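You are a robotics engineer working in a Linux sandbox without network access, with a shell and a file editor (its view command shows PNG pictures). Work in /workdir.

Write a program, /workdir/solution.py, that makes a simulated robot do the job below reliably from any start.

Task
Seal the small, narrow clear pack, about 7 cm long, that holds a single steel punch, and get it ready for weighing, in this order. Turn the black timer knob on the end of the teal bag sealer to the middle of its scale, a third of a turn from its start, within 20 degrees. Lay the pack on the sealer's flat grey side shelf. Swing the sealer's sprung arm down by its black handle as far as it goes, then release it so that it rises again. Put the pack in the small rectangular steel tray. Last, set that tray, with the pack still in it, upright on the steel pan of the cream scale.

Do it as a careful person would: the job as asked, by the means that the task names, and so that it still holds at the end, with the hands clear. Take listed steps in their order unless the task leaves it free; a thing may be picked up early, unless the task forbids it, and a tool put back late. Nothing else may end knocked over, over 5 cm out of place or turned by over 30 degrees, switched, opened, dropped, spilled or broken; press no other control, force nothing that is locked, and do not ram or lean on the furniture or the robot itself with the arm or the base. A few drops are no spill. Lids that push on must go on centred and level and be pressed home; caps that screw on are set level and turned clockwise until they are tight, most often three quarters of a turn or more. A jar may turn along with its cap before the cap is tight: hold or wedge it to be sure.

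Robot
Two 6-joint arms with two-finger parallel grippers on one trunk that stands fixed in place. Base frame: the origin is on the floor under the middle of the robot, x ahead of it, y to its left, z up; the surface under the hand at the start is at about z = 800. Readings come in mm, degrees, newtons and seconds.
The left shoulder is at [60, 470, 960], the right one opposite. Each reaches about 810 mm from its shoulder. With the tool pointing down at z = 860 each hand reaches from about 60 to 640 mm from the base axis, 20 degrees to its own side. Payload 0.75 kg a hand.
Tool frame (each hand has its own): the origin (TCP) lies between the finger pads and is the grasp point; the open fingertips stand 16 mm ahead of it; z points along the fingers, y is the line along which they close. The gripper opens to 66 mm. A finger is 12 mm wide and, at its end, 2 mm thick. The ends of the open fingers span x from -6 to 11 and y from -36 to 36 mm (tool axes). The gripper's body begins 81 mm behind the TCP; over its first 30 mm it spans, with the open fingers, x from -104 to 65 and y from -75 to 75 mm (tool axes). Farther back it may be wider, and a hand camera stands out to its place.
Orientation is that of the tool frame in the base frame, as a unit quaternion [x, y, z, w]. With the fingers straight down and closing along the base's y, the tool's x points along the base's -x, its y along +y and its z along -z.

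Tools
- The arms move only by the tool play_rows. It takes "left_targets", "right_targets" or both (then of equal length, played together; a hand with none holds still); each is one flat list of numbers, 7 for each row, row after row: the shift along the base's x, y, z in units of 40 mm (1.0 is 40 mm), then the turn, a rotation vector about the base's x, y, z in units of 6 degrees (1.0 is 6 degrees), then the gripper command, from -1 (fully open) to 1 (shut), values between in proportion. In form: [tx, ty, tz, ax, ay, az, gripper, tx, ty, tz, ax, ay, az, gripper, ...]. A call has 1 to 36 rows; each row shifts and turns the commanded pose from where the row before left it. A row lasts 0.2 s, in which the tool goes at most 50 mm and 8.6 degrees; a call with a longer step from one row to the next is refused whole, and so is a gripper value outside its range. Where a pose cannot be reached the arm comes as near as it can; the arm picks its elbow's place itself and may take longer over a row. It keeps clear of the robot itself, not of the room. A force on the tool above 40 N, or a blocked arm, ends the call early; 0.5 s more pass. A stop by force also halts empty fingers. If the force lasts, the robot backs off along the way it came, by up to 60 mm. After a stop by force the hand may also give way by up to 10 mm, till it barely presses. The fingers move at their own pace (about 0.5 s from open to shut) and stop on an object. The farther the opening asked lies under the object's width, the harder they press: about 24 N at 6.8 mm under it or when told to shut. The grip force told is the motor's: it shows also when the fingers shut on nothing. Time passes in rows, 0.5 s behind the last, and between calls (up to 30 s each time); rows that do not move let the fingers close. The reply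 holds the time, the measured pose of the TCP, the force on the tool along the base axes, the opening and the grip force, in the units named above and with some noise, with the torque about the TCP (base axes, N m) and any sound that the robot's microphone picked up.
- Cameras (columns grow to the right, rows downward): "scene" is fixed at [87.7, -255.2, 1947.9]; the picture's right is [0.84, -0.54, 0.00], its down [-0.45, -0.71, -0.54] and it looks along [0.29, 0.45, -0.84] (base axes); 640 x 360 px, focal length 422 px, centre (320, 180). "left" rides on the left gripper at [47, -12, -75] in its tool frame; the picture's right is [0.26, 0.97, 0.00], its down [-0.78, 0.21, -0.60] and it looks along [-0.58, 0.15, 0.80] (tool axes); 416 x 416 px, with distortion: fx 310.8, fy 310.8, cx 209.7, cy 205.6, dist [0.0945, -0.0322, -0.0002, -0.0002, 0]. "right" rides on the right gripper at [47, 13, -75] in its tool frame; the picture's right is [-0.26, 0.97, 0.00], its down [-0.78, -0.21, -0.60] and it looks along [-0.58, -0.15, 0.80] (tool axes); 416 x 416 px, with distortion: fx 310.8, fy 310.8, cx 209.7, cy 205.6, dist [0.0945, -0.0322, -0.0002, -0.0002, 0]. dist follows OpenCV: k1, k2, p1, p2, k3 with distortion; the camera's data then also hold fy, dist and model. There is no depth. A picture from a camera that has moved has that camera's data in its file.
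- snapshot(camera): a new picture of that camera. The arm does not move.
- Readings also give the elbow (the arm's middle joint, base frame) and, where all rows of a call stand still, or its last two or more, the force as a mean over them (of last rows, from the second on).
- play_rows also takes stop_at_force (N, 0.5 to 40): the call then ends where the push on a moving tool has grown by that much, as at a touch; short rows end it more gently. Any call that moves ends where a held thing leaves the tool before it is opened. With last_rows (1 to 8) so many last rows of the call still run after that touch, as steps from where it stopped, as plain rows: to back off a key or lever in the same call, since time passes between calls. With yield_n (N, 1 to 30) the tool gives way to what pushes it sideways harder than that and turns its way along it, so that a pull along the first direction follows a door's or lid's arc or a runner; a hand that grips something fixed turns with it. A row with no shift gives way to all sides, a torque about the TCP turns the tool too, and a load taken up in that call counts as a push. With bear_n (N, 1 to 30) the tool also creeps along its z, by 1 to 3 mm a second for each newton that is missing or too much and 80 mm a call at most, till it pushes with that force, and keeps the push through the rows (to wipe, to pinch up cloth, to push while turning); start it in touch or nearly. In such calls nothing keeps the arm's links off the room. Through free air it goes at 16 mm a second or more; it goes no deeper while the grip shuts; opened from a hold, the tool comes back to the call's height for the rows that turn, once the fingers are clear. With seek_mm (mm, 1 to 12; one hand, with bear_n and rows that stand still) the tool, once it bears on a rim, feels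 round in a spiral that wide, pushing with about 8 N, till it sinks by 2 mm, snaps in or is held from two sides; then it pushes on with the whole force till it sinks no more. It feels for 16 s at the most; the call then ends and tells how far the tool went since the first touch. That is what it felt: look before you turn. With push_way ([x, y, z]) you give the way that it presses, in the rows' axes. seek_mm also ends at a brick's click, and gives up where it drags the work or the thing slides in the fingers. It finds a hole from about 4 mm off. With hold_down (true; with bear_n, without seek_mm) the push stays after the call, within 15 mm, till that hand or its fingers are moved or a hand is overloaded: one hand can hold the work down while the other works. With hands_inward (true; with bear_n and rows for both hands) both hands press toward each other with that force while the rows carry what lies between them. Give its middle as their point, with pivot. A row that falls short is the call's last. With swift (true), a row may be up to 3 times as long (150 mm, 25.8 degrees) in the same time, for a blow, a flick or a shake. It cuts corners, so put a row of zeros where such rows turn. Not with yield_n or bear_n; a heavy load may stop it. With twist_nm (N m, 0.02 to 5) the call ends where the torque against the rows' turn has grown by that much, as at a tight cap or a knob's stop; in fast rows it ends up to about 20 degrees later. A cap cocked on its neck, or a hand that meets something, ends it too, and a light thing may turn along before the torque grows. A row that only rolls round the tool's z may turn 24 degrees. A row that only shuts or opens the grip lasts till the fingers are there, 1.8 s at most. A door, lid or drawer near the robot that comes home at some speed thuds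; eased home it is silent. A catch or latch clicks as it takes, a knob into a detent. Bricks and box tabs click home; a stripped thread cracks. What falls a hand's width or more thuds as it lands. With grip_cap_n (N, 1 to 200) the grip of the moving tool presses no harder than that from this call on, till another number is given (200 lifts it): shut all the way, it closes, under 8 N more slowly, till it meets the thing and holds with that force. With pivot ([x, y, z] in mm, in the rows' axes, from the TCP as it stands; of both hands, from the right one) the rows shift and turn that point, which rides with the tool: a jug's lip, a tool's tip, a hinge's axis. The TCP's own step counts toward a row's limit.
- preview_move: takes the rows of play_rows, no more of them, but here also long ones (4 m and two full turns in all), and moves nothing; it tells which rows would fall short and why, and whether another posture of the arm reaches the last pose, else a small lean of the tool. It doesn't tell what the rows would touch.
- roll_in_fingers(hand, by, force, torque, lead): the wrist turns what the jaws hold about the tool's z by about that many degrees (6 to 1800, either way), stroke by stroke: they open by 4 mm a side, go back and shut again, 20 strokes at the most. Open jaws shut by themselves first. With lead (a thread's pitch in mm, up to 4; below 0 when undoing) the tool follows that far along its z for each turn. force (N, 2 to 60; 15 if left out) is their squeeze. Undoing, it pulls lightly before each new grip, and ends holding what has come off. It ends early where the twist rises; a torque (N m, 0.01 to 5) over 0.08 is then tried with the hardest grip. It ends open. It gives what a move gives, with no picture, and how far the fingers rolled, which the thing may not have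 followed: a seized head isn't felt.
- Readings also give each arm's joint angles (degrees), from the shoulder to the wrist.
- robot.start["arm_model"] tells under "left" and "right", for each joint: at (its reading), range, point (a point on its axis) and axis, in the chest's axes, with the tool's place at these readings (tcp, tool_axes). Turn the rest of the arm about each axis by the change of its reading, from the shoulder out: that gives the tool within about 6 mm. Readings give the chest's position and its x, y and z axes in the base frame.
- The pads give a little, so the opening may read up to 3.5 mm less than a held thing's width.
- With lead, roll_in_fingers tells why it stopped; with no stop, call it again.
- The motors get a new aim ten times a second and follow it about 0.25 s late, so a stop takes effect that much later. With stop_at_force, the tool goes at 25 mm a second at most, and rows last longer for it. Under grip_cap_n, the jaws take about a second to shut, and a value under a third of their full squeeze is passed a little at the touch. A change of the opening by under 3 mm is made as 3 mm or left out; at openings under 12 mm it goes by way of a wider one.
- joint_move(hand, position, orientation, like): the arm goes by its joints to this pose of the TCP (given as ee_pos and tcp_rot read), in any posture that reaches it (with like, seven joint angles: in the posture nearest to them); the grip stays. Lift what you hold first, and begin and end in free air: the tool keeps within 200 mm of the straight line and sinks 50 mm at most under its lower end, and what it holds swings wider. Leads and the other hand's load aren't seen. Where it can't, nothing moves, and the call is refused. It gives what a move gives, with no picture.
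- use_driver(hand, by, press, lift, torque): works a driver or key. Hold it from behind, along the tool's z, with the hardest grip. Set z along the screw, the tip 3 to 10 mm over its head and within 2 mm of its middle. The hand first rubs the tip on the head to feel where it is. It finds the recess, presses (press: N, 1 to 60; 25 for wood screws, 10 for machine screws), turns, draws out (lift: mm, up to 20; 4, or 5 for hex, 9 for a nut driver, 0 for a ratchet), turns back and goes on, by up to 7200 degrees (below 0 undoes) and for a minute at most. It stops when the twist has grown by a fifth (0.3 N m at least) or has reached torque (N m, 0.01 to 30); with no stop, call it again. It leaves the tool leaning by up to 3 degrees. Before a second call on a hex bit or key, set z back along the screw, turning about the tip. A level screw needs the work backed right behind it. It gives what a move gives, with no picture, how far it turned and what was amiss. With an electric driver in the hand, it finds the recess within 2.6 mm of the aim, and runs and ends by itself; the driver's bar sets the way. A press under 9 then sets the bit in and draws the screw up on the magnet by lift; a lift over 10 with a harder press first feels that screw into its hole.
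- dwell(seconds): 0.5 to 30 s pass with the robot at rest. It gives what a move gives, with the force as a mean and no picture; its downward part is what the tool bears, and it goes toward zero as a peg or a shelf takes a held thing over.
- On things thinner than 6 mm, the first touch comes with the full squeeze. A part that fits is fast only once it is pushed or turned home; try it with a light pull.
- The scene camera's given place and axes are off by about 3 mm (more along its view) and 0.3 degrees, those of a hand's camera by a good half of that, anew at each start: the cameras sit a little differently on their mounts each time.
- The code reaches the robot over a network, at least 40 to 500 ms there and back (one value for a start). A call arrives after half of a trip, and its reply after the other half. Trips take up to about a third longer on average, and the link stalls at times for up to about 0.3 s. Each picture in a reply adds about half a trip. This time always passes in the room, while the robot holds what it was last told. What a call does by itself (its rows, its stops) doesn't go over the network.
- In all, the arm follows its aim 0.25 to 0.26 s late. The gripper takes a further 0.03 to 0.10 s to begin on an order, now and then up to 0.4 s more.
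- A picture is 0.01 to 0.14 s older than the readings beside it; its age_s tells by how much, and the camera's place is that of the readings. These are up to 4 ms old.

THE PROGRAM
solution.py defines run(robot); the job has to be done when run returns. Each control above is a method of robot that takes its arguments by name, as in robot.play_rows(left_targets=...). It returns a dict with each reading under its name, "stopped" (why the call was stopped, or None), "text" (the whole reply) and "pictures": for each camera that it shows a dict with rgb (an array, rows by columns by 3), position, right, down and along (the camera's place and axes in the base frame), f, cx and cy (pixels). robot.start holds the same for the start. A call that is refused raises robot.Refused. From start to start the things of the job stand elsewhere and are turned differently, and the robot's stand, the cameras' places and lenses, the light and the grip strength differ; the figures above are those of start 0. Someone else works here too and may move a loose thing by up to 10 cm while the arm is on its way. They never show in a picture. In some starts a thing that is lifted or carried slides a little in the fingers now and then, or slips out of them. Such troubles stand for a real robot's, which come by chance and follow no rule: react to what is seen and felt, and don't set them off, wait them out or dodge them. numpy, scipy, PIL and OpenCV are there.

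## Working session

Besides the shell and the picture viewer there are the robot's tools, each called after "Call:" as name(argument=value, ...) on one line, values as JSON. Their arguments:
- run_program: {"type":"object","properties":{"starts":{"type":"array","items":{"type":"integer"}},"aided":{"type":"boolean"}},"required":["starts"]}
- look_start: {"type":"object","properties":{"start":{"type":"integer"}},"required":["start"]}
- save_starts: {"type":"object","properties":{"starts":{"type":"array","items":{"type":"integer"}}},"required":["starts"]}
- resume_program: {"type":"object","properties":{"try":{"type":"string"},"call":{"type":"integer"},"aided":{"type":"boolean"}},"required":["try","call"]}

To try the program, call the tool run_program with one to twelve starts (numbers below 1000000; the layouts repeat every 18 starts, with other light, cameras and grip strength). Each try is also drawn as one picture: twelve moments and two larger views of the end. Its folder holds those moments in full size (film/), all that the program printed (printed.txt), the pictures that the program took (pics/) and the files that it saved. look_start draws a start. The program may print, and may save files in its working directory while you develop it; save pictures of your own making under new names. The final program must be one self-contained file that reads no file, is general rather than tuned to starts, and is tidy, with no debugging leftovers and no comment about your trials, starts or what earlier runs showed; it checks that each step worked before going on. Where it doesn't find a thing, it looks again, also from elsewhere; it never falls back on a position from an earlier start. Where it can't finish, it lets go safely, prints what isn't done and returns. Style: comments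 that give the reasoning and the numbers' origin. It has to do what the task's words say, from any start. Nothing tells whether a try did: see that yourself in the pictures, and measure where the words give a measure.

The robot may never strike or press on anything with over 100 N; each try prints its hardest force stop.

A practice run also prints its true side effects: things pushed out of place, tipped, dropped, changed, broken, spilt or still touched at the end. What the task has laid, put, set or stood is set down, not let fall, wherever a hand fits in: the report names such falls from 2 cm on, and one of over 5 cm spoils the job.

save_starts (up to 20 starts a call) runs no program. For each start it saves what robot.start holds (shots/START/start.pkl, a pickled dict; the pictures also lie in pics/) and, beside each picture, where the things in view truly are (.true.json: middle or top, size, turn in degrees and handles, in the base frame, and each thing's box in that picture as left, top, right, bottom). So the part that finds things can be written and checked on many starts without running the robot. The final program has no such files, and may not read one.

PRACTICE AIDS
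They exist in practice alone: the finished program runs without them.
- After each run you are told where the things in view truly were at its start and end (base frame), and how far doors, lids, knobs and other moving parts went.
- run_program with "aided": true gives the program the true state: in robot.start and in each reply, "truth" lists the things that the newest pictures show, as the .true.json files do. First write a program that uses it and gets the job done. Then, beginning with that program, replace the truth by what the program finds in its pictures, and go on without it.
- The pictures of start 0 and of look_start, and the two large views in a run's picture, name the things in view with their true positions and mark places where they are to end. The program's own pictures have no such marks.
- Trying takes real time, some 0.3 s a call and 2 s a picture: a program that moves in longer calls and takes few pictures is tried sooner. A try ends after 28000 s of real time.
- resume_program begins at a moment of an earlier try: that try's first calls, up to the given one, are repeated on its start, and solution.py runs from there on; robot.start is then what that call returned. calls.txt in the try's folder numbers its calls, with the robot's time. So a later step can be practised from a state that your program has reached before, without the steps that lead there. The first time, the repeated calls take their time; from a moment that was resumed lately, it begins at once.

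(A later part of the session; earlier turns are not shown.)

```bash
cd /workdir && cat src/c_view.py src/d_finders.py
```

```text
# ---------------------------------------------------------------------------- pictures

class View:
    """A picture with its camera. For a hand's camera, tool is that hand's pose as read."""

    def __init__(self, picture, tool=None):
        self.rgb = np.asarray(picture["rgb"], np.float32)
        self.eye = Frame(picture["position"], np.array([picture[k] for k in ("right", "down", "along")]).T)
        self.focal = picture["f"]
        self.centre = np.array([picture["cx"], picture["cy"]])
        self.radial = picture["dist"][:2] if "dist" in picture else (0.0, 0.0)
        self.tool = tool
        self.free = np.ones(self.rgb.shape[:2], np.float32)  # 0 where the robot hides the room
        # Logarithms make contrasts independent of exposure; the offset keeps grain in the dark small.
        self.grey = np.log(self.rgb.mean(axis=2) + 25)

    def project(self, points):
        local = self.eye.local(points)
        plane = local[..., :2] / np.maximum(local[..., 2:], 1.0)
        r2 = np.minimum((plane ** 2).sum(axis=-1, keepdims=True), 1.2)  # the lens model ends at the corners
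        return self.centre + self.focal * plane * (1 + self.radial[0] * r2 + self.radial[1] * r2 ** 2)

    def on_level(self, pixels, height):
        """Where the rays of pixels meet a level; for the scene camera, which has no distortion."""
        rays = np.c_[(pixels - self.centre) / self.focal, np.ones(len(pixels))] @ self.eye.axes.T
        return self.eye.origin + rays * (height - self.eye.origin[2]) / rays[:, 2:]

    def paint(self, canvas, points, value):
        """Fill the outline of a convex body, to a sixteenth of a pixel."""
        outline = cv2.convexHull(np.round(16 * self.project(points).clip(-2000, 2000)).astype(np.int32))
        cv2.fillConvexPoly(canvas, outline, value, cv2.LINE_AA, 4)

    def hide(self, points):
        self.paint(self.free, points, 0.0)

    def hide_balls(self, centres, radii):
        for pixel, depth, radius in zip(self.project(centres), self.eye.local(centres)[:, 2], radii):
            cv2.circle(self.free, tuple(int(p) for p in pixel), int(self.focal * radius / depth) + 1, 0.0, -1)

    @staticmethod
    def sample(image, pixels):
        """The image's values at pixels (any shape ending in 2), zero outside it."""
        return ndimage.map_coordinates(image, np.moveaxis(pixels[..., ::-1], -1, 0), order=1)

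    def sees(self, points):
        return self.sample(self.free, self.project(points)) > 0.99

    def colours(self):
        """Red, green and blue without the camera's colour cast; most of the room is grey."""
        cast = np.median((self.rgb + 1) / (self.rgb.mean(axis=2, keepdims=True) + 1), axis=(0, 1))
        return np.moveaxis(self.rgb / cast, 2, 0)

    def teal(self):
        """1 on the sealer's paint, which has half as much red as green and about as much blue; 0 on grey or blue."""
        red, green, blue = self.colours()
        chroma = (green - red - 1.5 * np.abs(blue - 1.05 * green)) / (green + 25)
        return np.clip((chroma - 0.04) / 0.16, 0, 1)


def blur(image, pixels):
    return cv2.GaussianBlur(image, (0, 0), pixels)


def finger_outline(side, opening, margin):
    """Corners of one finger in the tool frame: a wedge 12 mm wide at its tip and 60 mm at its root."""
    sections = ((16, 6, 2), (-40, 26, 23), (-55, 30, 24))  # z, half width, thickness
    return np.array([(sx * (half + margin), side * (opening / 2 + y), z + margin)
                     for z, half, thick in sections for sx in (-1, 1) for y in (-margin, thick + margin)])


class Edges:
    """Points on a thing's edges in its own frame, each with the edge's direction and its contrast.

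    Contrast is +1 where the picture gets brighter to the right of that direction, -1 where it
    gets darker, and 0 where it may do either.
    """

    def __init__(self):
        self.points, self.ways, self.contrast = np.zeros((0, 3)), np.zeros((0, 3)), np.zeros(0)

    def add(self, corners, contrast=0, spacing=3.0, keep=lambda points, ways: slice(None)):
        corners = np.asarray(corners, float)
        run = np.r_[0, np.cumsum(np.linalg.norm(np.diff(corners, axis=0), axis=1))]
        marks = np.linspace(0, run[-1], int(run[-1] / spacing) + 2)
        ends = np.stack([np.interp(marks, run, c) for c in corners.T], axis=1)
        points, ways = (ends[1:] + ends[:-1]) / 2, np.diff(ends, axis=0)
        ways /= np.linalg.norm(ways, axis=1, keepdims=True)
        kept = keep(points, ways)
        self.points = np.vstack([self.points, points[kept]])
        self.ways = np.vstack([self.ways, ways[kept]])
        self.contrast = np.r_[self.contrast, np.full(len(points[kept]), contrast)]
        return self

    def in_view(self, view, pose):
        """Pixels of the points and unit normals to the right of the edges."""
        pixels = view.project(pose(self.points))
        along = view.project(pose(self.points + self.ways)) - pixels
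        along /= np.linalg.norm(along, axis=1, keepdims=True) + 1e-9
        return pixels, np.stack([-along[:, 1], along[:, 0]], axis=1)


class Sighting:
    """A thing's pose as one picture shows it.

    The hand's true orientation differs from the read one by a turn about the fingertips, so in the
    read frame the whole room seems turned about them by tilt. Pose is the thing with that turn
    taken out: where the readings will put the fingertips once they are at the thing.
    """

    def __init__(self, view, pose, tilt=np.zeros(3)):
        self.view, self.pose, self.tilt, self.support = view, pose, tilt, 0.0

    def seeming(self):
        if self.view.tool is None:
            return self.pose
        return self.pose.turned(turn(self.tilt, 1), self.view.tool.origin)

    def changed(self, step):
        """Moved by step: a shift, a turn about the upright, and more tilt."""
        pose = Frame.flat(self.pose.origin + step[:3], self.pose.yaw + step[3])
        return Sighting(self.view, pose, self.tilt + step[4:])


def edge_strength(view, image, pixels, normals, contrast, offsets):
    """How well an edge shows at each offset along each normal; NaN where it cannot be seen."""
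    spots = pixels[:, None] + normals[:, None] * offsets[None, :, None]
    ahead, behind = spots + normals[:, None], spots - normals[:, None]
    rise = view.sample(image, ahead) - view.sample(image, behind)
    strength = np.where(contrast[:, None] == 0, np.abs(rise), rise * contrast[:, None])
    seen = np.minimum(view.sample(view.free, ahead), view.sample(view.free, behind)) > 0.99
    return np.where(seen, strength, np.nan)


def slide_edges(start, edges, image, span):
    """The sighting, up to span across the view from a first one, that lies best on the edges in the image."""
    view = start.view
    pixels, normals = edges.in_view(view, start.seeming())
    size = view.eye.local(start.pose(edges.points))[:, 2].mean() / view.focal  # of a pixel
    shifts = grid(*[np.arange(-span, span, 4 * size)] * 2)
    ahead, behind = (pixels + shifts[:, None] / size + side * normals for side in (5, -5))
    rise = view.sample(image, ahead) - view.sample(image, behind)
    rise = np.where(edges.contrast == 0, np.abs(rise), rise * edges.contrast)
    seen = np.minimum(view.sample(view.free, ahead), view.sample(view.free, behind)) > 0.99
    best = shifts[(rise.clip(-0.3, 0.6) * seen).sum(axis=1).argmax()]
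    return Sighting(view, start.pose + view.eye.axes[:, :2] @ best, start.tilt)


def fit_edges(start, edges, image, doubt, reaches, faint):
    """Pull a sighting onto the edges in the image, looking ever less far (reaches, in pixels).

    Doubt is the spread of each of the seven numbers of Sighting.changed before the fit, and faint
    the least contrast that counts as an edge. The result's support is the share of the visible
    points that lie on an edge.
    """
    view, step = start.view, np.zeros(7)
    for reach in reaches:
        pixels, normals = edges.in_view(view, start.changed(step).seeming())
        offsets = np.arange(-reach, reach + 0.1, 0.5)
        strength = edge_strength(view, image, pixels, normals, edges.contrast, offsets)
        seen = ~np.isnan(strength[:, len(offsets) // 2])
        strength = np.nan_to_num(strength)
        best = (strength * (1 - 0.5 * (offsets / reach) ** 2)).argmax(axis=1)
        miss, found = offsets[best], strength[np.arange(len(best)), best]
        slopes = np.stack([((view.project(start.changed(step + d).seeming()(edges.points)) - pixels)
                            * normals).sum(axis=1) / 0.1 for d in 0.1 * np.eye(7)], axis=1)
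        change = np.zeros(7)
        for _ in range(6):  # least squares that let go of the points which disagree
            rest = miss - slopes @ change
            weight = seen * np.clip(found / faint - 0.5, 0, 1) / (1 + (rest / (0.25 * reach + 0.3)) ** 2) ** 2
            weight = weight / 4  # neighbouring points err alike
            change = np.linalg.solve(slopes.T * weight @ slopes + np.diag(doubt ** -2.0),
                                     slopes.T * weight @ miss - step / doubt ** 2)
        step = step + change
    result = start.changed(step)
    on_edge = seen & (found > faint) & (np.abs(miss - slopes @ change) < 1.6)
    result.support = on_edge.sum() / max(seen.sum(), 0.4 * len(seen))
    return result


def fit_from_all_round(view, pose, edges, image, doubt, faint, axis, span):
    """The best of many fits. The readings may be 25 mm and 6 degrees off, too far for one fit to find its way."""
    ray = pose(edges.points).mean(axis=0) - view.eye.origin
    starts = [Sighting(view, pose + depth * ray / np.linalg.norm(ray), tilt * axis)
              for depth, tilt in grid(range(-24, 25, 8), (-5, 0, 5))]
    return max((fit_edges(slide_edges(start, edges, image, span), edges, image, doubt, (12, 9, 6, 4, 3, 2), faint)
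                for start in starts), key=lambda seen: seen.support)


def on_dial(x, radius, degrees):
    """Points round the knob's axis in the sealer's frame, clockwise from straight up."""
    up, right = np.moveaxis(ring(np.asarray(radius, float)[..., None], degrees), -1, 0)
    return np.stack([np.full_like(up, x), -right, KNOB[2] + up], axis=-1)


def find_dial(view, sealer):
    """Fit the white label and the black knob on the sealer's end. Returns a sighting and the pointer's angle."""
    # Teal, shadow and the knob are all poor in red. Closing wipes the print off the label.
    red = blur(np.log(view.rgb[..., 0] + 15), 1.0)
    red = cv2.morphologyEx(red, cv2.MORPH_CLOSE, np.ones((3, 3), np.uint8))
    half = LABEL_HALF_WIDTH
    edges = Edges().add([(PANEL_X, y, z) for y, z in ((half, LABEL_LOW), (half, LABEL_HIGH), (-half, LABEL_HIGH),
                                                      (-half, LABEL_LOW), (half, LABEL_LOW))], +1, 2.0)
    eye = sealer.local(view.eye.origin)

    def faces_eye(points, _):
        return ((points - KNOB) * (eye - points))[:, 1:].sum(axis=1) > 0

    circle = np.arange(0, 361, 10)
    edges.add(on_dial(KNOB_FACE_X, KNOB_RADIUS, circle), -1, 2.0, lambda p, w: ~faces_eye(p, w))
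    edges.add(on_dial(PANEL_X, KNOB_RADIUS, circle), -1, 2.0, faces_eye)

    seen = fit_from_all_round(view, sealer, edges, red, np.array([15, 15, 15, 0.01, 4, 4, 4]), 0.08, view.eye.axes[:, 2], 45)

    # The pointer is the one white line on the knob's face.
    angles = np.arange(-180, 180, 2.0)
    face = on_dial(KNOB_FACE_X, np.linspace(4, 8.5, 8)[:, None], angles[None])
    light = view.sample(view.grey, view.project(seen.seeming()(face))).mean(axis=0)
    light -= np.median(light)
    if light.max() < 0.2:
        return seen, None
    return seen, bearing(np.maximum(light - light.max() / 2, 0) @ ring(1.0, angles))


def sealer_match(view, teal, sealer, swing=0.0):
    """How well the picture agrees with a sealer so placed: the balance in pixels, and as a share of its paint."""
    black = np.clip((np.median(view.grey[::4, ::4]) - view.grey - 0.3) / 0.4, 0, 1) * (1 - teal)
    paint, dark = np.zeros((2, *teal.shape), np.uint8)
    for name, box in sealer_parts(sealer, swing).items():
        corners = box.corners(-2)  # smooth painting adds about 2 mm all round
        view.paint(paint, corners, 255 * (name in ("body", "hinge", "lever")))
        view.paint(dark, corners, 255 * (name in ("knob", "handle")))
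    balance = ((paint * (2 * teal - 1) + dark * (2 * black - 1)) * view.free).sum()
    return balance / 255, balance / max((paint * view.free).sum(), 1)


def find_sealer(view):
    """Fit the sealer's boxes to the teal and the black in the scene picture."""
    teal = view.teal() * view.free
    spots = view.on_level(np.argwhere(teal > 0.6)[:, ::-1], BENCH_Z + SHELF_Z)
    if len(spots) < 200:
        return None
    spots = spots[np.linalg.norm(spots - np.median(spots, axis=0), axis=1) < 280]  # leaves out small teal things
    middle = spots.mean(axis=0) - SHELF_Z * Z
    length = np.linalg.eigh(np.cov(spots[:, :2].T))[1][:, 1]

    def pose(numbers):  # turning it about its middle keeps the numbers independent; a third of a degree is as 1 mm
        return Frame.flat(middle + [*numbers[:2], 0], numbers[2] / 3) * Frame(-210 * X)

    def misfit(numbers):
        return -sealer_match(view, teal, pose(numbers))[0]

    def refine(numbers, size):
        simplex = numbers + size * np.vstack([-np.ones(3) / 3, np.eye(3)])
        return minimize(misfit, numbers, method="Nelder-Mead",
                        options={"initial_simplex": simplex, "xatol": size / 20, "fatol": np.inf}).x

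    fits = [refine(np.array([0, 0, 3 * (bearing(length) + yaw)]), 40) for yaw in (-8, 8, 172, 188)]
    sealer = pose(refine(min(fits, key=misfit), 8))
    return sealer if sealer_match(view, teal, sealer)[1] > 0.6 else None


class TopView:
    """A square of one level as if seen from straight above; rows run along the frame's x."""

    def __init__(self, view, frame, half, pixel):
        marks = np.arange(-half, half + pixel, pixel)
        self.pixel = pixel
        self.points = frame.origin + marks[:, None, None] * frame.axes[:, 0] + marks[:, None] * frame.axes[:, 1]
        self.pixels = view.project(self.points).astype(np.float32)
        self.seen = cv2.erode(np.float32(self.of(view.free) > 0.99), np.ones((3, 3)))

    def of(self, image):
        return cv2.remap(image, self.pixels, None, cv2.INTER_LINEAR)

    def slopes(self, image):
        """How steeply the image changes along x and along y, for each mm."""
        return [np.abs(slope) for slope in np.gradient(self.of(image), self.pixel)]

    def mean(self, image, x, y, length, width, unseen=0.0):
        """For each spot, the mean over a rectangle whose middle lies at x, y from it."""
        size = [2 * int(side / self.pixel / 2) + 1 for side in (width, length)]
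        mean = cv2.blur(np.float32(np.where(self.seen, image, unseen)), size)
        return np.roll(mean, (-round(x / self.pixel), -round(y / self.pixel)), axis=(0, 1))


def sweep(view, centre, radius, rim, yaws, pixel, rate):
    """Rate every place within radius of centre at every yaw; returns (rating, pose) of the peaks, best first.

    Rim is how far beyond a place the rating looks.
    """
    peaks = []
    for yaw in yaws:
        top = TopView(view, Frame.flat(centre, yaw), radius + rim, pixel)
        rating = np.float32(rate(top))
        peak = (rating == cv2.dilate(rating, np.ones((15, 15)))) & (rating > 0)
        peak &= np.linalg.norm(top.points - centre, axis=2) <= radius
        peaks += [(value, point, yaw) for value, point in zip(rating[peak], top.points[peak])]
    kept = []
    for value, point, yaw in sorted(peaks, key=lambda peak: -peak[0]):
        if all(np.linalg.norm(point - other.origin) > 25 for _, other in kept):
            kept.append((value, Frame.flat(point, yaw)))
            if len(kept) == 6:
                break
    return kept


def rate_outline(top, image, across, along, plain):
    """How well straight edges show, on the whole and at their weakest.

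    Across lists the edges that cross x, each as (x, y, length); along, those that run with it.
    Plain is the slope of an edge that leaves no doubt.
    """
    by_x, by_y = top.slopes(image)
    edge_x, edge_y = (np.clip((a - b) / plain, 0, 1) for a, b in ((by_x, by_y), (by_y, by_x)))
    wide = 2 * top.pixel
    sides = [top.mean(edge_x, x, y, wide, length, 0.15) for x, y, length in across]
    sides += [top.mean(edge_y, x, y, length, wide, 0.15) for x, y, length in along]
    return np.exp(np.mean(np.log(np.array(sides) + 0.02), axis=0))


def find_scale(view, centre, radius):
    """The scale in the scene picture, by its pan's four edges and the outline of the keys beside it."""
    x, y = PAN_HALF

    def rate(top):
        return rate_outline(top, view.grey, [(-x, 0, 190), (x, 0, 190), (148, 0, 190)],
                            [(0, -y, 170), (0, y, 170), (121, -y, 45), (121, y, 45)], 0.03)

    centre = np.r_[centre[:2], BENCH_Z + PAN_Z - 5]
    peaks = sweep(view, centre, radius, 190, np.arange(0, 360, 4), 4.0, rate)
    return [(rating, pose + (5 - PAN_Z) * Z) for rating, pose in peaks]


def find_trays(view, centre, radius, yaws, pixel):
    """Places where the tray may stand on the level of centre, by the four straight parts of its rim."""
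    x, y = TRAY_HALF - 1

    def rate(top):
        return rate_outline(top, view.grey, [(-x, 0, 56), (x, 0, 56)],
                            [(sx * 27, sy * y, 54) for sx in (-1, 1) for sy in (-1, 1)], 0.03)

    return [(rating, pose + -TRAY_RIM * Z) for rating, pose in sweep(view, centre + TRAY_RIM * Z, radius, 75, yaws, pixel, rate)]


def tray_outline(inset, height):
    corners = [(TRAY_HALF - TRAY_CORNER) * np.sign(ring(1.0, first + 45))
               + ring(TRAY_CORNER - inset, first + np.arange(0, 91, 15)) for first in range(0, 360, 90)]
    corners = np.vstack(corners + [corners[0][0]])
    return np.c_[corners, np.full(len(corners), height)]


# The rim, and the fold round the floor, which shows from inside and from outside.
TRAY_EDGES = Edges().add(tray_outline(0.9, TRAY_RIM), spacing=2.0).add(tray_outline(2.0, 2.5), spacing=3.0)


def find_tray_close(view, expected, radius, spread):
    """The best fit of the tray's edges to a hand's picture, up to radius and spread degrees from a pose."""
    yaws = expected.yaw + np.arange(-spread, spread + 1, 4)
    image, doubt = blur(view.grey, 0.8), np.array([20, 20, 8, 10, 3, 3, 0.01])
    rough = [pose for _, pose in find_trays(view, expected.origin, radius, yaws, 1.5)[:2]]
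    return max((fit_from_all_round(view, pose, TRAY_EDGES, image, doubt, 0.05, view.eye.axes[:, 0], 25) for pose in rough),
               key=lambda seen: seen.support, default=None)


def find_packs(view, centre, radius):
    """Places where the pack may lie on the level of centre, in the scene picture.

    There the film hardly shows, but the punch's highlights make a bar of fine detail that stops at
    both ends, with an even, light surface all round it.
    """
    detail = np.sqrt(blur((view.grey - blur(view.grey, 1.2)) ** 2, 0.7))
    light = np.percentile(view.grey, 75)  # the bench
    calm = np.median(detail[np.abs(view.grey - light) < 0.1])

    def rate(top):
        busy, grey, unseen = np.log(top.of(detail) + calm), top.of(view.grey), np.log(3 * calm)
        bar = [top.mean(busy, x, 0, 20, 10, unseen) for x in (-19, 0, 19)]
        ends = [top.mean(busy, x, y, 16, 10, unseen) for x in (-52, 52) for y in (-8, 0, 8)]
        sides = [top.mean(busy, 0, y, 50, 8, unseen) for y in (-17, 17)]
        shades = [top.mean(grey, x, y, 20, 10, light) for x, y in ((-22, -14), (-22, 14), (22, -14), (22, 14), (0, 0))]
        inside = (np.min(bar, axis=0) + np.mean(bar, axis=0)) / 2
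        around = np.maximum(np.max(ends, axis=0), np.mean(sides, axis=0))
        uneven = np.maximum(np.ptp(shades, axis=0) - 0.2, 0)
        dark = np.maximum(light - np.min(shades, axis=0) - 0.4, 0)
        return inside - around - 2 * uneven - dark

    peaks = sweep(view, centre + PUNCH_HEIGHT * Z, radius, 65, np.arange(0, 180, 7.5), 2.0, rate)
    return [(rating, pose + -PUNCH_HEIGHT * Z) for rating, pose in peaks]


def find_packs_close(view, expected, radius, spread):
    """Places where the pack may lie, up to radius and spread degrees from a pose, in a hand's picture.

    Lying flat it shows as the striped punch, on edge as crumpled film. Either is a colourless bar of
    fine detail on a calm surface. Only its near end counts, for the film's height smears the far one.
    """
    detail = np.log(blur(np.abs(blur(view.grey, 0.8) - blur(view.grey, 2.0)), 1.5) + 0.004)
    red, green, _ = view.colours()
    coloured = np.clip(np.abs(blur((red - green) / (green + 25), 3.0)) / 0.06 - 1, 0, 1)
    calm = np.percentile(detail[view.free > 0.99], 30)
    busy = np.clip(detail - calm, 0, 1.6)

    def rate(top):
        around, inside = top.of(busy), top.of(busy * (1 - coloured))
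        bar = [top.mean(inside, x, 0, 20, 12) for x in (-30, -10, 10)]
        end = [top.mean(around, -52, y, 14, 12, 0.5) for y in (-10, 0, 10)]
        sides = [top.mean(around, -15, y, 50, 10, 0.5) for y in (-21, 21)]
        return (np.min(bar, axis=0) + np.mean(bar, axis=0) - np.max(end, axis=0) - np.mean(sides, axis=0)) / 2

    def middle(punch):  # a flat pack's middle is 7 mm from its punch, on the side where the film's rim shows
        left, right = (view.sample(busy * view.free, view.project(punch(grid(range(-30, 21), side * np.arange(12, 27), [0]))))
                       for side in (1, -1))
        return punch * Frame([0, 7 * np.tanh((left.mean() - right.mean()) / 0.2), -PUNCH_HEIGHT])

    away = bearing(expected.origin - view.eye.origin)
    yaws = away + wrap(expected.yaw - away + np.arange(-spread, spread + 1, 5), 180)
    peaks = sweep(view, expected.origin + PUNCH_HEIGHT * Z, radius, 65, yaws, 1.0, rate)
    return [(rating, middle(punch)) for rating, punch in peaks]


def find_punch_end(view, pack):
    """How far along and across from a pose the punch lies, seen from between the lowered fingers, or None.

    Its flat end is a circle of known size, which tells the distance even from a grazing angle.
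    """
    # Doubling the angle of the picture's slope makes edges count alike whichever side is the brighter.
    down, right = np.gradient(blur(view.grey, 1.3))
    slope = ndimage.gaussian_filter(((right + 1j * down) / (np.hypot(right, down) + 0.006)) ** 2, 0.7) * view.free
    spots = grid(np.arange(-27, 28, 1.5), np.arange(-26, 26, 0.4), np.arange(-4, 6, 0.4))
    centres = pack(spots + [-PUNCH_LENGTH / 2, 0, PUNCH_HEIGHT])
    pixels, across, up = (view.project(centres + step) @ [1, 1j] for step in (0, pack.axes[:, 1], Z))
    across, up = across - pixels, up - pixels
    circle = ring(PUNCH_RADIUS, np.arange(0, 360, 10))
    rating = np.zeros(len(spots))
    for y, z in circle:
        rim, tangent = pixels + y * across + z * up, y * up - z * across
        rows, columns = (np.rint(part).astype(int).clip(0, size - 1) for part, size in zip((rim.imag, rim.real), slope.shape))
        rating -= (slope[rows, columns] * tangent.conj() / tangent).real / len(circle)
    best = (rating - ((spots / [80, 80, 15]) ** 2).sum(axis=1)).argmax()
    return spots[best, :2], rating[best]
```

```bash
cd /workdir && cat src/e_planning.py src/f_arm.py
```

```text
# ---------------------------------------------------------------------------- planning

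HOVER = 40.0  # height above a grip from which the hand goes straight down, and to which it lifts


class Choices:
    """A stack of poses, each with a cost. A cost of 1 is about that of a pose at some limit."""

    def __init__(self, poses, costs):
        self.poses, self.costs = poses, np.asarray(costs, float)


def flat_choices(frame, spots, yaws):
    """Every pairing of a spot (x, y, z, cost) with a yaw (degrees, cost), both given in a frame."""
    table = np.array([(*spot, *yaw) for spot in spots for yaw in yaws], float)
    return Choices(frame * Frame.flat(table[:, :3], table[:, 4]), table[:, 3] + table[:, 5])


def leaning_grips(places, floor):
    """Grips at places (x, y, yaw, cost) of a thing, with the fingertips down on its floor.

    The hand leans along the thing only, so that its jaws stay upright. Leaning gives it reach, but
    from 45 degrees on its camera comes down to the surface.
    """
    x, y, yaw, cost, pitch = np.array([(*place, pitch) for place in places for pitch in range(0, 51, 5)], float).T
    axes = tool_axes(yaw, pitch)
    origins = np.c_[x, y, 0 * x] - 8 * axes[:, :, 2]  # the part of the pads that grips lies 8 mm ahead of the TCP
    origins[:, 2] = floor - axes[:, 2] @ (6, 0, 16)
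    return Choices(Frame(origins, axes), cost)


class Cargo:
    """A thing to be carried.

    Slack lists by how much (skew, tilt, roll) the hand may take it off its proper grip. The fingers come
    at it by opening, hold it with force and then stand within held; they let go to release. It fills balls.
    """

    def __init__(self, name, grips, slack, opening, force, held, release, balls):
        self.name, self.grips = name, grips
        skew, tilt, roll = np.array(slack, float).T
        self.slack = Choices(Frame([0, 0, 0], turn(Z, skew) @ turn(X, roll) @ turn(Y, tilt)),
                             np.abs(skew) / 20 + np.abs(tilt) / 25 + np.abs(roll) / 10)
        self.opening, self.force, self.held, self.release = opening, force, held, release
        self.balls = np.array(balls, float)

    def load(self, grip):
        return np.c_[grip.local(self.balls[:, :3]), self.balls[:, 3]]


# The pack is soft and keeps a dent from about 7 N on; at 5 N the fingers stand 11 to 15 mm apart on it.
# It turns into line as they shut, and in so light a grip it tips level as it is set down.
PACK = Cargo("pack", leaning_grips([(0, 0, 0, 0), (0, 0, 180, 0)], 0.0),
             grid((-15, 0, 15), (-15, 0, 15), (-20, -10, 0, 10, 20)),
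             opening=56, force=5, held=(4, 32), release=30, balls=[(x, 0, 15, 15) for x in (-24, 0, 24)])
# The tray is wider than the jaws, so they pinch a wall; held by a long wall it droops least.
TRAY = Cargo("tray", leaning_grips([(0, side * (TRAY_HALF[1] - 1), yaw, 0) for side in (-1, 1) for yaw in (0, 180)]
                                   + [(side * (TRAY_HALF[0] - 1), 0, yaw, 1.5) for side in (-1, 1) for yaw in (90, 270)],
                                   TRAY_FLOOR), [(0, 0, 0)],
             opening=24, force=200, held=(1, 8), release=20,
             balls=[(x * TRAY_HALF[0], y * TRAY_HALF[1], 3, 3) for x, y in grid((-1, 0, 1), (-1, 0, 1))])


def lean(tools):
    """By how much the fingers lean forward from straight down."""
    return np.degrees(np.arctan2(-tools.axes[..., 2, 0], -tools.axes[..., 2, 2]))


def rate_poses(hand, tools, opening, boxes, touching=()):
    """Postures for a stack of tool poses and their costs, by wrist side, with nearness to boxes counted in."""
    joints, costs = postures(hand, tools)
    able = np.isfinite(costs)
    if able.any():
        costs[able] += 2 * unease(clearance(hand, joints[able], opening, boxes, touching), 25)
    return joints, costs


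def rate_grips(hand, things, grips, opening, boxes, touching):
    """Postures and costs, by (wrist side, grip, thing's pose), for hovering over a thing and going down to it."""
    grip, thing = np.indices((len(grips), len(things.poses))).reshape(2, -1)
    tools = things.poses[thing] * grips[grip]
    joints, above = postures(hand, tools + HOVER * Z)
    costs = np.maximum(above, rate_poses(hand, tools, opening, boxes, touching)[1]) + things.costs[thing]
    costs += ((lean(tools) - 15) / 55) ** 2
    return joints.reshape(2, len(grips), -1, 6), costs.reshape(2, len(grips), -1)


def level_ways(start, end):
    """Corners of ways between two hovering poses that turn mainly about the upright, the plainest first."""
    spin = wrap(bearing(end.axes[:, 1]) - bearing(start.axes[:, 1]))
    for rise, back in ((0, 0), (0, 60), (45, 0), (80, 0), (0, 140), (80, 100)):
        for degrees in (spin, spin - 360 * np.sign(spin)):
            if abs(degrees) < 250:
                height = max(start.origin[2], end.origin[2]) + rise
                first, last = (Frame([*pose.origin[:2], height], pose.axes) for pose in (start, end))
                yield [first, Frame((first.origin + last.origin) / 2 - back * X, turn(Z, degrees / 2) @ start.axes), last, end]


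def plan_way(hand, joints, end, opening, boxes, load):
    """Corners of a level way from a posture to a pose of the tool that keeps arm and load clear, or None."""
    start = forward(hand, joints)[1]
    need = min(12.0, clearance(hand, joints[None], opening, boxes, load=load)[0] - 3)
    for corners in level_ways(start, end):
        along = follow(hand, joints, start.through(corners, 10, 3))
        if along is not None and clearance(hand, along, opening, boxes, load=load).min() > need:
            return corners
    return None


SUPPORTS = ("bench", "shelf", "scale", "tray", "pack")  # what the fingertips may come down on or beside


def supports(poses, boxes):
    """Names of the boxes that things so placed lie on or in."""
    return [name for name in SUPPORTS if name in boxes and (boxes[name].distance(poses.origin) < 6).any()]


def plan_placing(hand, joints, cargo, grip, goals, boxes):
    """For a hand that hovers with its cargo: the best of the goals and the way to above it, or None."""
    targets, costs = rate_grips(hand, goals, Frame.join([grip]), cargo.release, boxes, supports(goals.poses, boxes))
    side = int(joints[4] < 0)
    costs = costs[side, 0] + np.abs(targets[side, 0] - joints).max(axis=1) / 400
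    for index in np.argsort(costs)[:min(5, np.isfinite(costs).sum())]:
        goal = goals.poses[index]
        corners = plan_way(hand, joints, goal * grip + HOVER * Z, cargo.release, boxes, cargo.load(grip))
        if corners:
            return goal, corners
    return None


class Plan:
    """Which hand takes a thing by which grip; tool is its pose then, and joints its posture hovering above."""

    def __init__(self, cost, hand, joints, grip, tool):
        self.cost, self.hand, self.joints, self.grip, self.tool = cost, hand, joints, grip, tool


def plan_taking(cargo, pose, goals, boxes, hands=HANDS, extra=lambda tools: 0.0):
    """The best way to take a thing so that it can then be carried to one of the goals, or None.

    Extra gives further costs for a stack of tool poses.
    """
    starts = Choices(pose * cargo.slack.poses, cargo.slack.costs)
    grips, plans = cargo.grips.poses, []
    for hand in hands:
        joints, taking = rate_grips(hand, starts, grips, cargo.opening, boxes, supports(starts.poses, boxes))
        placing = rate_grips(hand, goals, grips, cargo.release, boxes, supports(goals.poses, boxes))[1].min(axis=2)
        costs = taking + (placing + cargo.grips.costs + extra(pose * grips))[..., None]
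        plans += [Plan(costs[side, g, s], hand, joints[side, g, s], grips[g], starts.poses[s] * grips[g])
                  for side, g, s in np.argwhere(np.isfinite(costs))]
    for plan in sorted(plans, key=lambda plan: plan.cost)[:25]:
        if plan_placing(plan.hand, plan.joints, cargo, plan.grip, goals, boxes):
            return plan
    return None


def with_onward_costs(cargo, stops, goals, boxes, most=np.inf):
    """The stops, each dearer by what it will cost to take the thing from there on to the goals."""
    onward = stops.costs + most
    for hand in HANDS:
        taking = rate_grips(hand, stops, cargo.grips.poses, cargo.opening, boxes,
                            supports(stops.poses, boxes))[1]
        placing = rate_grips(hand, goals, cargo.grips.poses, cargo.release, boxes, supports(goals.poses, boxes))[1]
        onward = np.minimum(onward, (taking + (placing.min(axis=2) + cargo.grips.costs)[..., None]).min(axis=(0, 1)))
    return Choices(stops.poses, onward)


def bench_goals(sealer, cargo, boxes):
    """Free places on the bench between the robot and the scale, where a thing can change hands or grip."""
    goals = flat_choices(sealer, [(x, y, 0, 0) for x, y in grid((10, 60, 110), range(-480, -150, 60))],
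                         [(yaw, 0) for yaw in range(0, 360, 30)])
    outline = goals.poses(cargo.balls[:, None, :3])
    gap = np.min([box.distance(outline) for name, box in boxes.items() if name != "bench"], axis=(0, 1))
    return Choices(goals.poses, unease(gap - cargo.balls[0, 3] - 10, 30))


def shelf_goals(sealer):
    """On the shelf's middle or a little toward the robot: 35 mm or more from its rim and clear of the jaws."""
    spots = [(x, y, SHELF_Z, (189 - x) / 150 + (-85 - y) / 100) for x in (145, 165, 189) for y in (-110, -85)]
    return flat_choices(sealer, spots, [(yaw, 0) for yaw in range(0, 360, 15)])


def tray_goals(tray):
    """Lengthwise in the tray, whose floor leaves the pack 21 mm at each end and 16 at each side."""
    yaws = [(end + skew, (skew / 16) ** 2) for end in (0, 180) for skew in (-16, -8, 0, 8, 16)]
    return flat_choices(tray, [(x, 0, TRAY_FLOOR, abs(x) / 25) for x in (-8, 0, 8)], yaws)


def pan_goals(scale):
    """Near the pan's middle: within 21 mm of it the tray stays on the pan however it is turned."""
    spots = [(0, 0, PAN_Z, 0)] + [(*spot, PAN_Z, 0.4) for spot in ring(15.0, np.arange(0, 360, 45))]
    return flat_choices(scale, spots, [(yaw, 0) for yaw in range(0, 360, 15)])


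def knob_tool(sealer, pitch, twist, back):
    """The tool with its pads on the knob, turned with it by twist, then drawn back along the fingers."""
    # The knob is too low for a level hand. With the pads' middle 6 mm in front of the knob's, the leaning
    # fingers cover most of it and stay 4 mm off the panel.
    return sealer * Frame(KNOB - 6 * X, turn(X, twist) @ tool_axes(0, pitch)) * Frame(-(8 + back) * Z)


def plan_knob(sealer, boxes):
    """Hand, wrist side, pitch and middle twist with which strokes of 60 degrees come easiest."""
    options = []
    for hand, pitch, middle in itertools.product(HANDS, (40, 45, 50, 55), (-15, -8, 0, 8, 15)):
        tools = Frame.join([knob_tool(sealer, pitch, middle + twist, back) for back, twist in
                            [(back, twist) for back in (0, 30) for twist in range(-30, 31, 10)] + [(70, 0)]])
        joints, costs = rate_poses(hand, tools, 44, boxes, ("knob", "body", "bench"))
        spread = np.ptp(joints, axis=1).max(axis=1)  # large where the wrist would have to go round its stop
        costs = costs.max(axis=1) + (spread / 150) ** 4 + abs(middle) / 30 + abs(pitch - 50) / 20
        options += [(costs[side], hand, side, pitch, middle) for side in (0, 1)]
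    cost, *choice = min(options)
    if cost > 20:
        raise Trouble("no hand reaches the knob")
    return choice


def handle_tool(sealer, axes, swing):
    """The tool with its shut fingertips on top of the handle, when that is swung down by so much."""
    return Frame(sealer(HINGE + turn(-Y, swing) @ (HANDLE_TOP - HINGE)) - 16 * axes[:, 2], axes)


def plan_lever(sealer, boxes):
    """Hand, posture above the handle and tool axes with which the sealer's arm is easiest to press."""
    yaw, pitch = grid(range(-90, 91, 15), (0, 10, 20, 30)).T
    axes, options = tool_axes(sealer.yaw + yaw, pitch), []
    for hand in HANDS:
        rated = [rate_poses(hand, Frame.join([handle_tool(sealer, a, swing) for a in axes]), 0,
                            {**boxes, **sealer_parts(sealer, max(swing, 0))}, ("handle", "lever", "jaw", "body"))
                 for swing in (-9, 0, 8, 16, LEVER_SWING)]
        joints, costs = (np.array(part) for part in zip(*rated))
        costs = costs.max(axis=0) + np.ptp(joints, axis=0).max(axis=2) / 100 + (pitch / 40) ** 2 + np.abs(yaw) / 200
        side, best = np.unravel_index(costs.argmin(), costs.shape)
        options.append((costs[side, best], hand, joints[0, side, best], axes[best]))
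    cost, *choice = min(options)
    if np.isinf(cost):
        raise Trouble("no hand reaches the handle")
    return choice


# ----------------------------------------------------------------------------- the arms

class Arm:
    """One arm. Its joints stick and sag, so it keeps track of the commanded pose beside the pose as read."""

    def __init__(self, robot, hand):
        self.robot, self.hand = robot, hand
        self.opening = WIDE_OPEN  # as commanded
        self.cargo = self.grip = None  # what it holds, and the tool's pose in that thing's frame
        self.read(robot.start)
        self.mount = self.pose.inverse() * View(robot.start["pictures"][hand]).eye

    def read(self, reply, command=None):
        self.pose = Frame(reply[f"{self.hand}_ee_pos"], Rotation.from_quat(reply[f"{self.hand}_tcp_rot"]).as_matrix())
        self.joints = np.delete(reply[f"{self.hand}_joint angles"], 2) * JOINT_SIGNS[self.hand]  # the third is a dummy
        self.width = reply[f"{self.hand}_grip_width"]
        self.force = np.array(reply[f"{self.hand}_wrist_force"])
        self.stopped = reply.get("stopped")
        self.command = self.pose if command is None or self.stopped else command  # a stop resets the command

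    @property
    def side(self):
        return int(self.joints[4] < 0)

    @property
    def load(self):
        return self.cargo.load(self.grip) if self.cargo else ()

    def holds(self, cargo):
        return cargo.held[0] < self.width < cargo.held[1]

    def send(self, commands, **options):
        """Play a row for each of a stack of commanded poses."""
        poses = Frame.join([self.command, commands])
        turns = turn_vector(poses.axes[1:] @ poses.axes[:-1].swapaxes(1, 2))
        rows = np.c_[np.diff(poses.origin, axis=0) / 40, turns / 6, np.full(len(turns), 1 - 2 * self.opening / WIDE_OPEN)]
        for first in range(0, len(rows), 36):
            part = rows[first:first + 36]
            self.read(self.robot.play_rows(**{f"{self.hand}_targets": part.ravel().tolist()}, **options), poses[first + len(part)])
            if self.stopped:
                break
        let_go = "left the tool" in (self.stopped or "")
        if self.cargo and (let_go or not self.holds(self.cargo)):
            name, self.cargo = self.cargo.name, None
            raise Trouble(f"the {name} slipped out of the fingers")
        if self.stopped and not let_go and "stop_at_force" not in options:
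            raise Trouble(f"the {self.hand} arm was {self.stopped}")

    def play(self, *corners, mm=18, degrees=4.5, **options):
        """Move in straight lines through poses. The steps leave a row room for crossing the bands of friction."""
        joints = postures(self.hand, Frame.join([self.command, self.pose, self.pose.through(corners, mm, degrees)]))[0][self.side]
        commands = forward(self.hand, leading(self.hand, joints[1:], wrap(joints[0] - joints[1])))[1]
        self.send(self.command.through([commands[i] for i in range(len(commands))], 48, 8.4), **options)

    def reach(self, goal, within=5.0, mm=18):
        """Move straight to a pose and correct what is left over."""
        for _ in range(4):
            if self.pose.distance(goal) < within and self.pose.angle(goal) < 1 + within / 2:
                break
            self.play(goal, mm=mm)
        if self.pose.distance(goal) > 20:
            raise Trouble(f"the {self.hand} hand does not get where it should")

    def go(self, joints, boxes):
        """Take up a posture by a free way. Short legs keep the robot's own planner on that way."""
        corners = [self.joints, *route(self.hand, self.joints, joints, self.opening, boxes)]
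        for start, end in zip(corners, corners[1:]):
            for posture in leading(self.hand, between(start, end, 75), 0):
                tool = forward(self.hand, posture)[1]
                self.read(self.robot.joint_move(
                    hand=self.hand, position=tool.origin.tolist(), orientation=Rotation.from_matrix(tool.axes).as_quat().tolist(),
                    like=np.insert(posture * JOINT_SIGNS[self.hand], 2, 0).tolist()), tool)
                if self.stopped:
                    raise Trouble(f"the {self.hand} arm was {self.stopped}")

    def open(self, opening):
        self.cargo = None
        if abs(opening - self.opening) > 1:
            self.opening = opening
            self.send(self.command, grip_cap_n=200)

    def shut(self, force):
        self.opening = 0.0
        for _ in range(4):  # a light grip shuts slowly
            before = self.width
            self.send(self.command, grip_cap_n=force)
            if before - self.width < 1:
                break

    def press_down(self, tool, lowest, give):
        """Go down the upright through a pose by small steps, until the hand stays behind by give.

        Returns by how much it did, or None if it got down to the height lowest. The force reading is mostly
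        friction, 4 to 6 N on the way down, but a hand that is under way follows each further step in full
        until it meets something. From then on each mm that it stays behind is about 1.7 N.
        """
        behind = []
        while self.pose.origin[2] > lowest and len(behind) < 30:
            aim = self.pose.origin[2] - 3
            self.play(tool + (aim - tool.origin[2]) * Z)
            behind.append(self.pose.origin[2] - aim)
            if sum(behind[-4:]) > give and behind[-1] > 1.5 and self.force[2] > 7.5:
                return sum(behind[-4:])
        return None

    def lower(self, tool, level):
        """Come down from above a pose until the fingertips, or what they hold, rest on a level.

        Returns by how much they met something before that level, as read.
        """
        tips = tool(grid((-6, 6), (-self.width / 2, self.width / 2), (16,)))
        tool = tool + (level - tips[:, 2].min()) * Z
        for height in (24, 11):  # heights read up to 9 mm wrong
            self.play(tool + height * Z, mm=8, stop_at_force=22)
        pressed = self.press_down(tool, tool.origin[2] - 18, 3.5)
        if pressed is None:
            raise Trouble(f"the {self.hand} hand met nothing where it came down")
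        early = self.pose.origin[2] - tool.origin[2]
        self.send(self.command + (pressed + 3) * Z)  # takes the push off without lifting the hand
        return early

    def masked(self, view, tool):
        """Mark where fingers and load hide the room from the hand's camera."""
        view.tool = tool
        for side in (-1, 1):
            view.hide(tool(finger_outline(side, self.width, 2.5)))
        if self.cargo:
            view.hide(tool(self.grip.local(grid((-36, 36), (-12, 12), (3, 34)))))
        return view

    def view(self):
        view = View(self.robot.snapshot(camera=self.hand)["pictures"][self.hand])
        return self.masked(view, view.eye * self.mount.inverse())

    def vantages(self, points, axes, distance, boxes):
        """Poses with one of these tool axes from which the camera sees points well, the best first, with postures."""
        view = View(self.robot.start["pictures"][self.hand])
        self.masked(view, view.eye * self.mount.inverse())
        centre = points.mean(axis=0)
        spots = grid(range(-80, 21, 20), range(-60, 61, 20), distance * np.array([1, 1.25, 1.6, 2.1]))  # of centre, tool frame
        which, spot = np.indices((len(axes.costs), len(spots))).reshape(2, -1)
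        tools = Frame(centre, axes.poses.axes[which]) * Frame(-spots[spot])
        seen = view.sees(view.tool((points - tools.origin[:, None]) @ tools.axes)).mean(axis=1)
        ray = centre + np.linspace(0.25, 1, 6)[:, None, None] * (tools(self.mount.origin) - centre)
        blocked = np.any([box.distance(ray) < 8 for name, box in boxes.items() if name not in ("bench", "pack", "tray")], axis=(0, 1))
        joints, costs = postures(self.hand, tools)
        costs += axes.costs[which] + 8 * (1 - seen) + 4 * blocked + 1.5 * np.linalg.norm(spots[spot], axis=1) / distance
        if self.cargo:
            costs[1 - self.side] = np.inf
        side, index = np.unravel_index(np.argsort(costs, axis=None)[:min(1500, np.isfinite(costs).sum())], costs.shape)
        if not len(index):
            return []
        joints = joints[side, index]
        gap = clearance(self.hand, joints, self.width, boxes, load=self.load)
        costs = costs[side, index] + 2 * unease(gap - 14, 16) + np.abs(joints - self.joints).max(axis=1) / 300
        return [(tools[index[i]], joints[i]) for i in np.argsort(costs)[:8] if np.isfinite(costs[i])]
```

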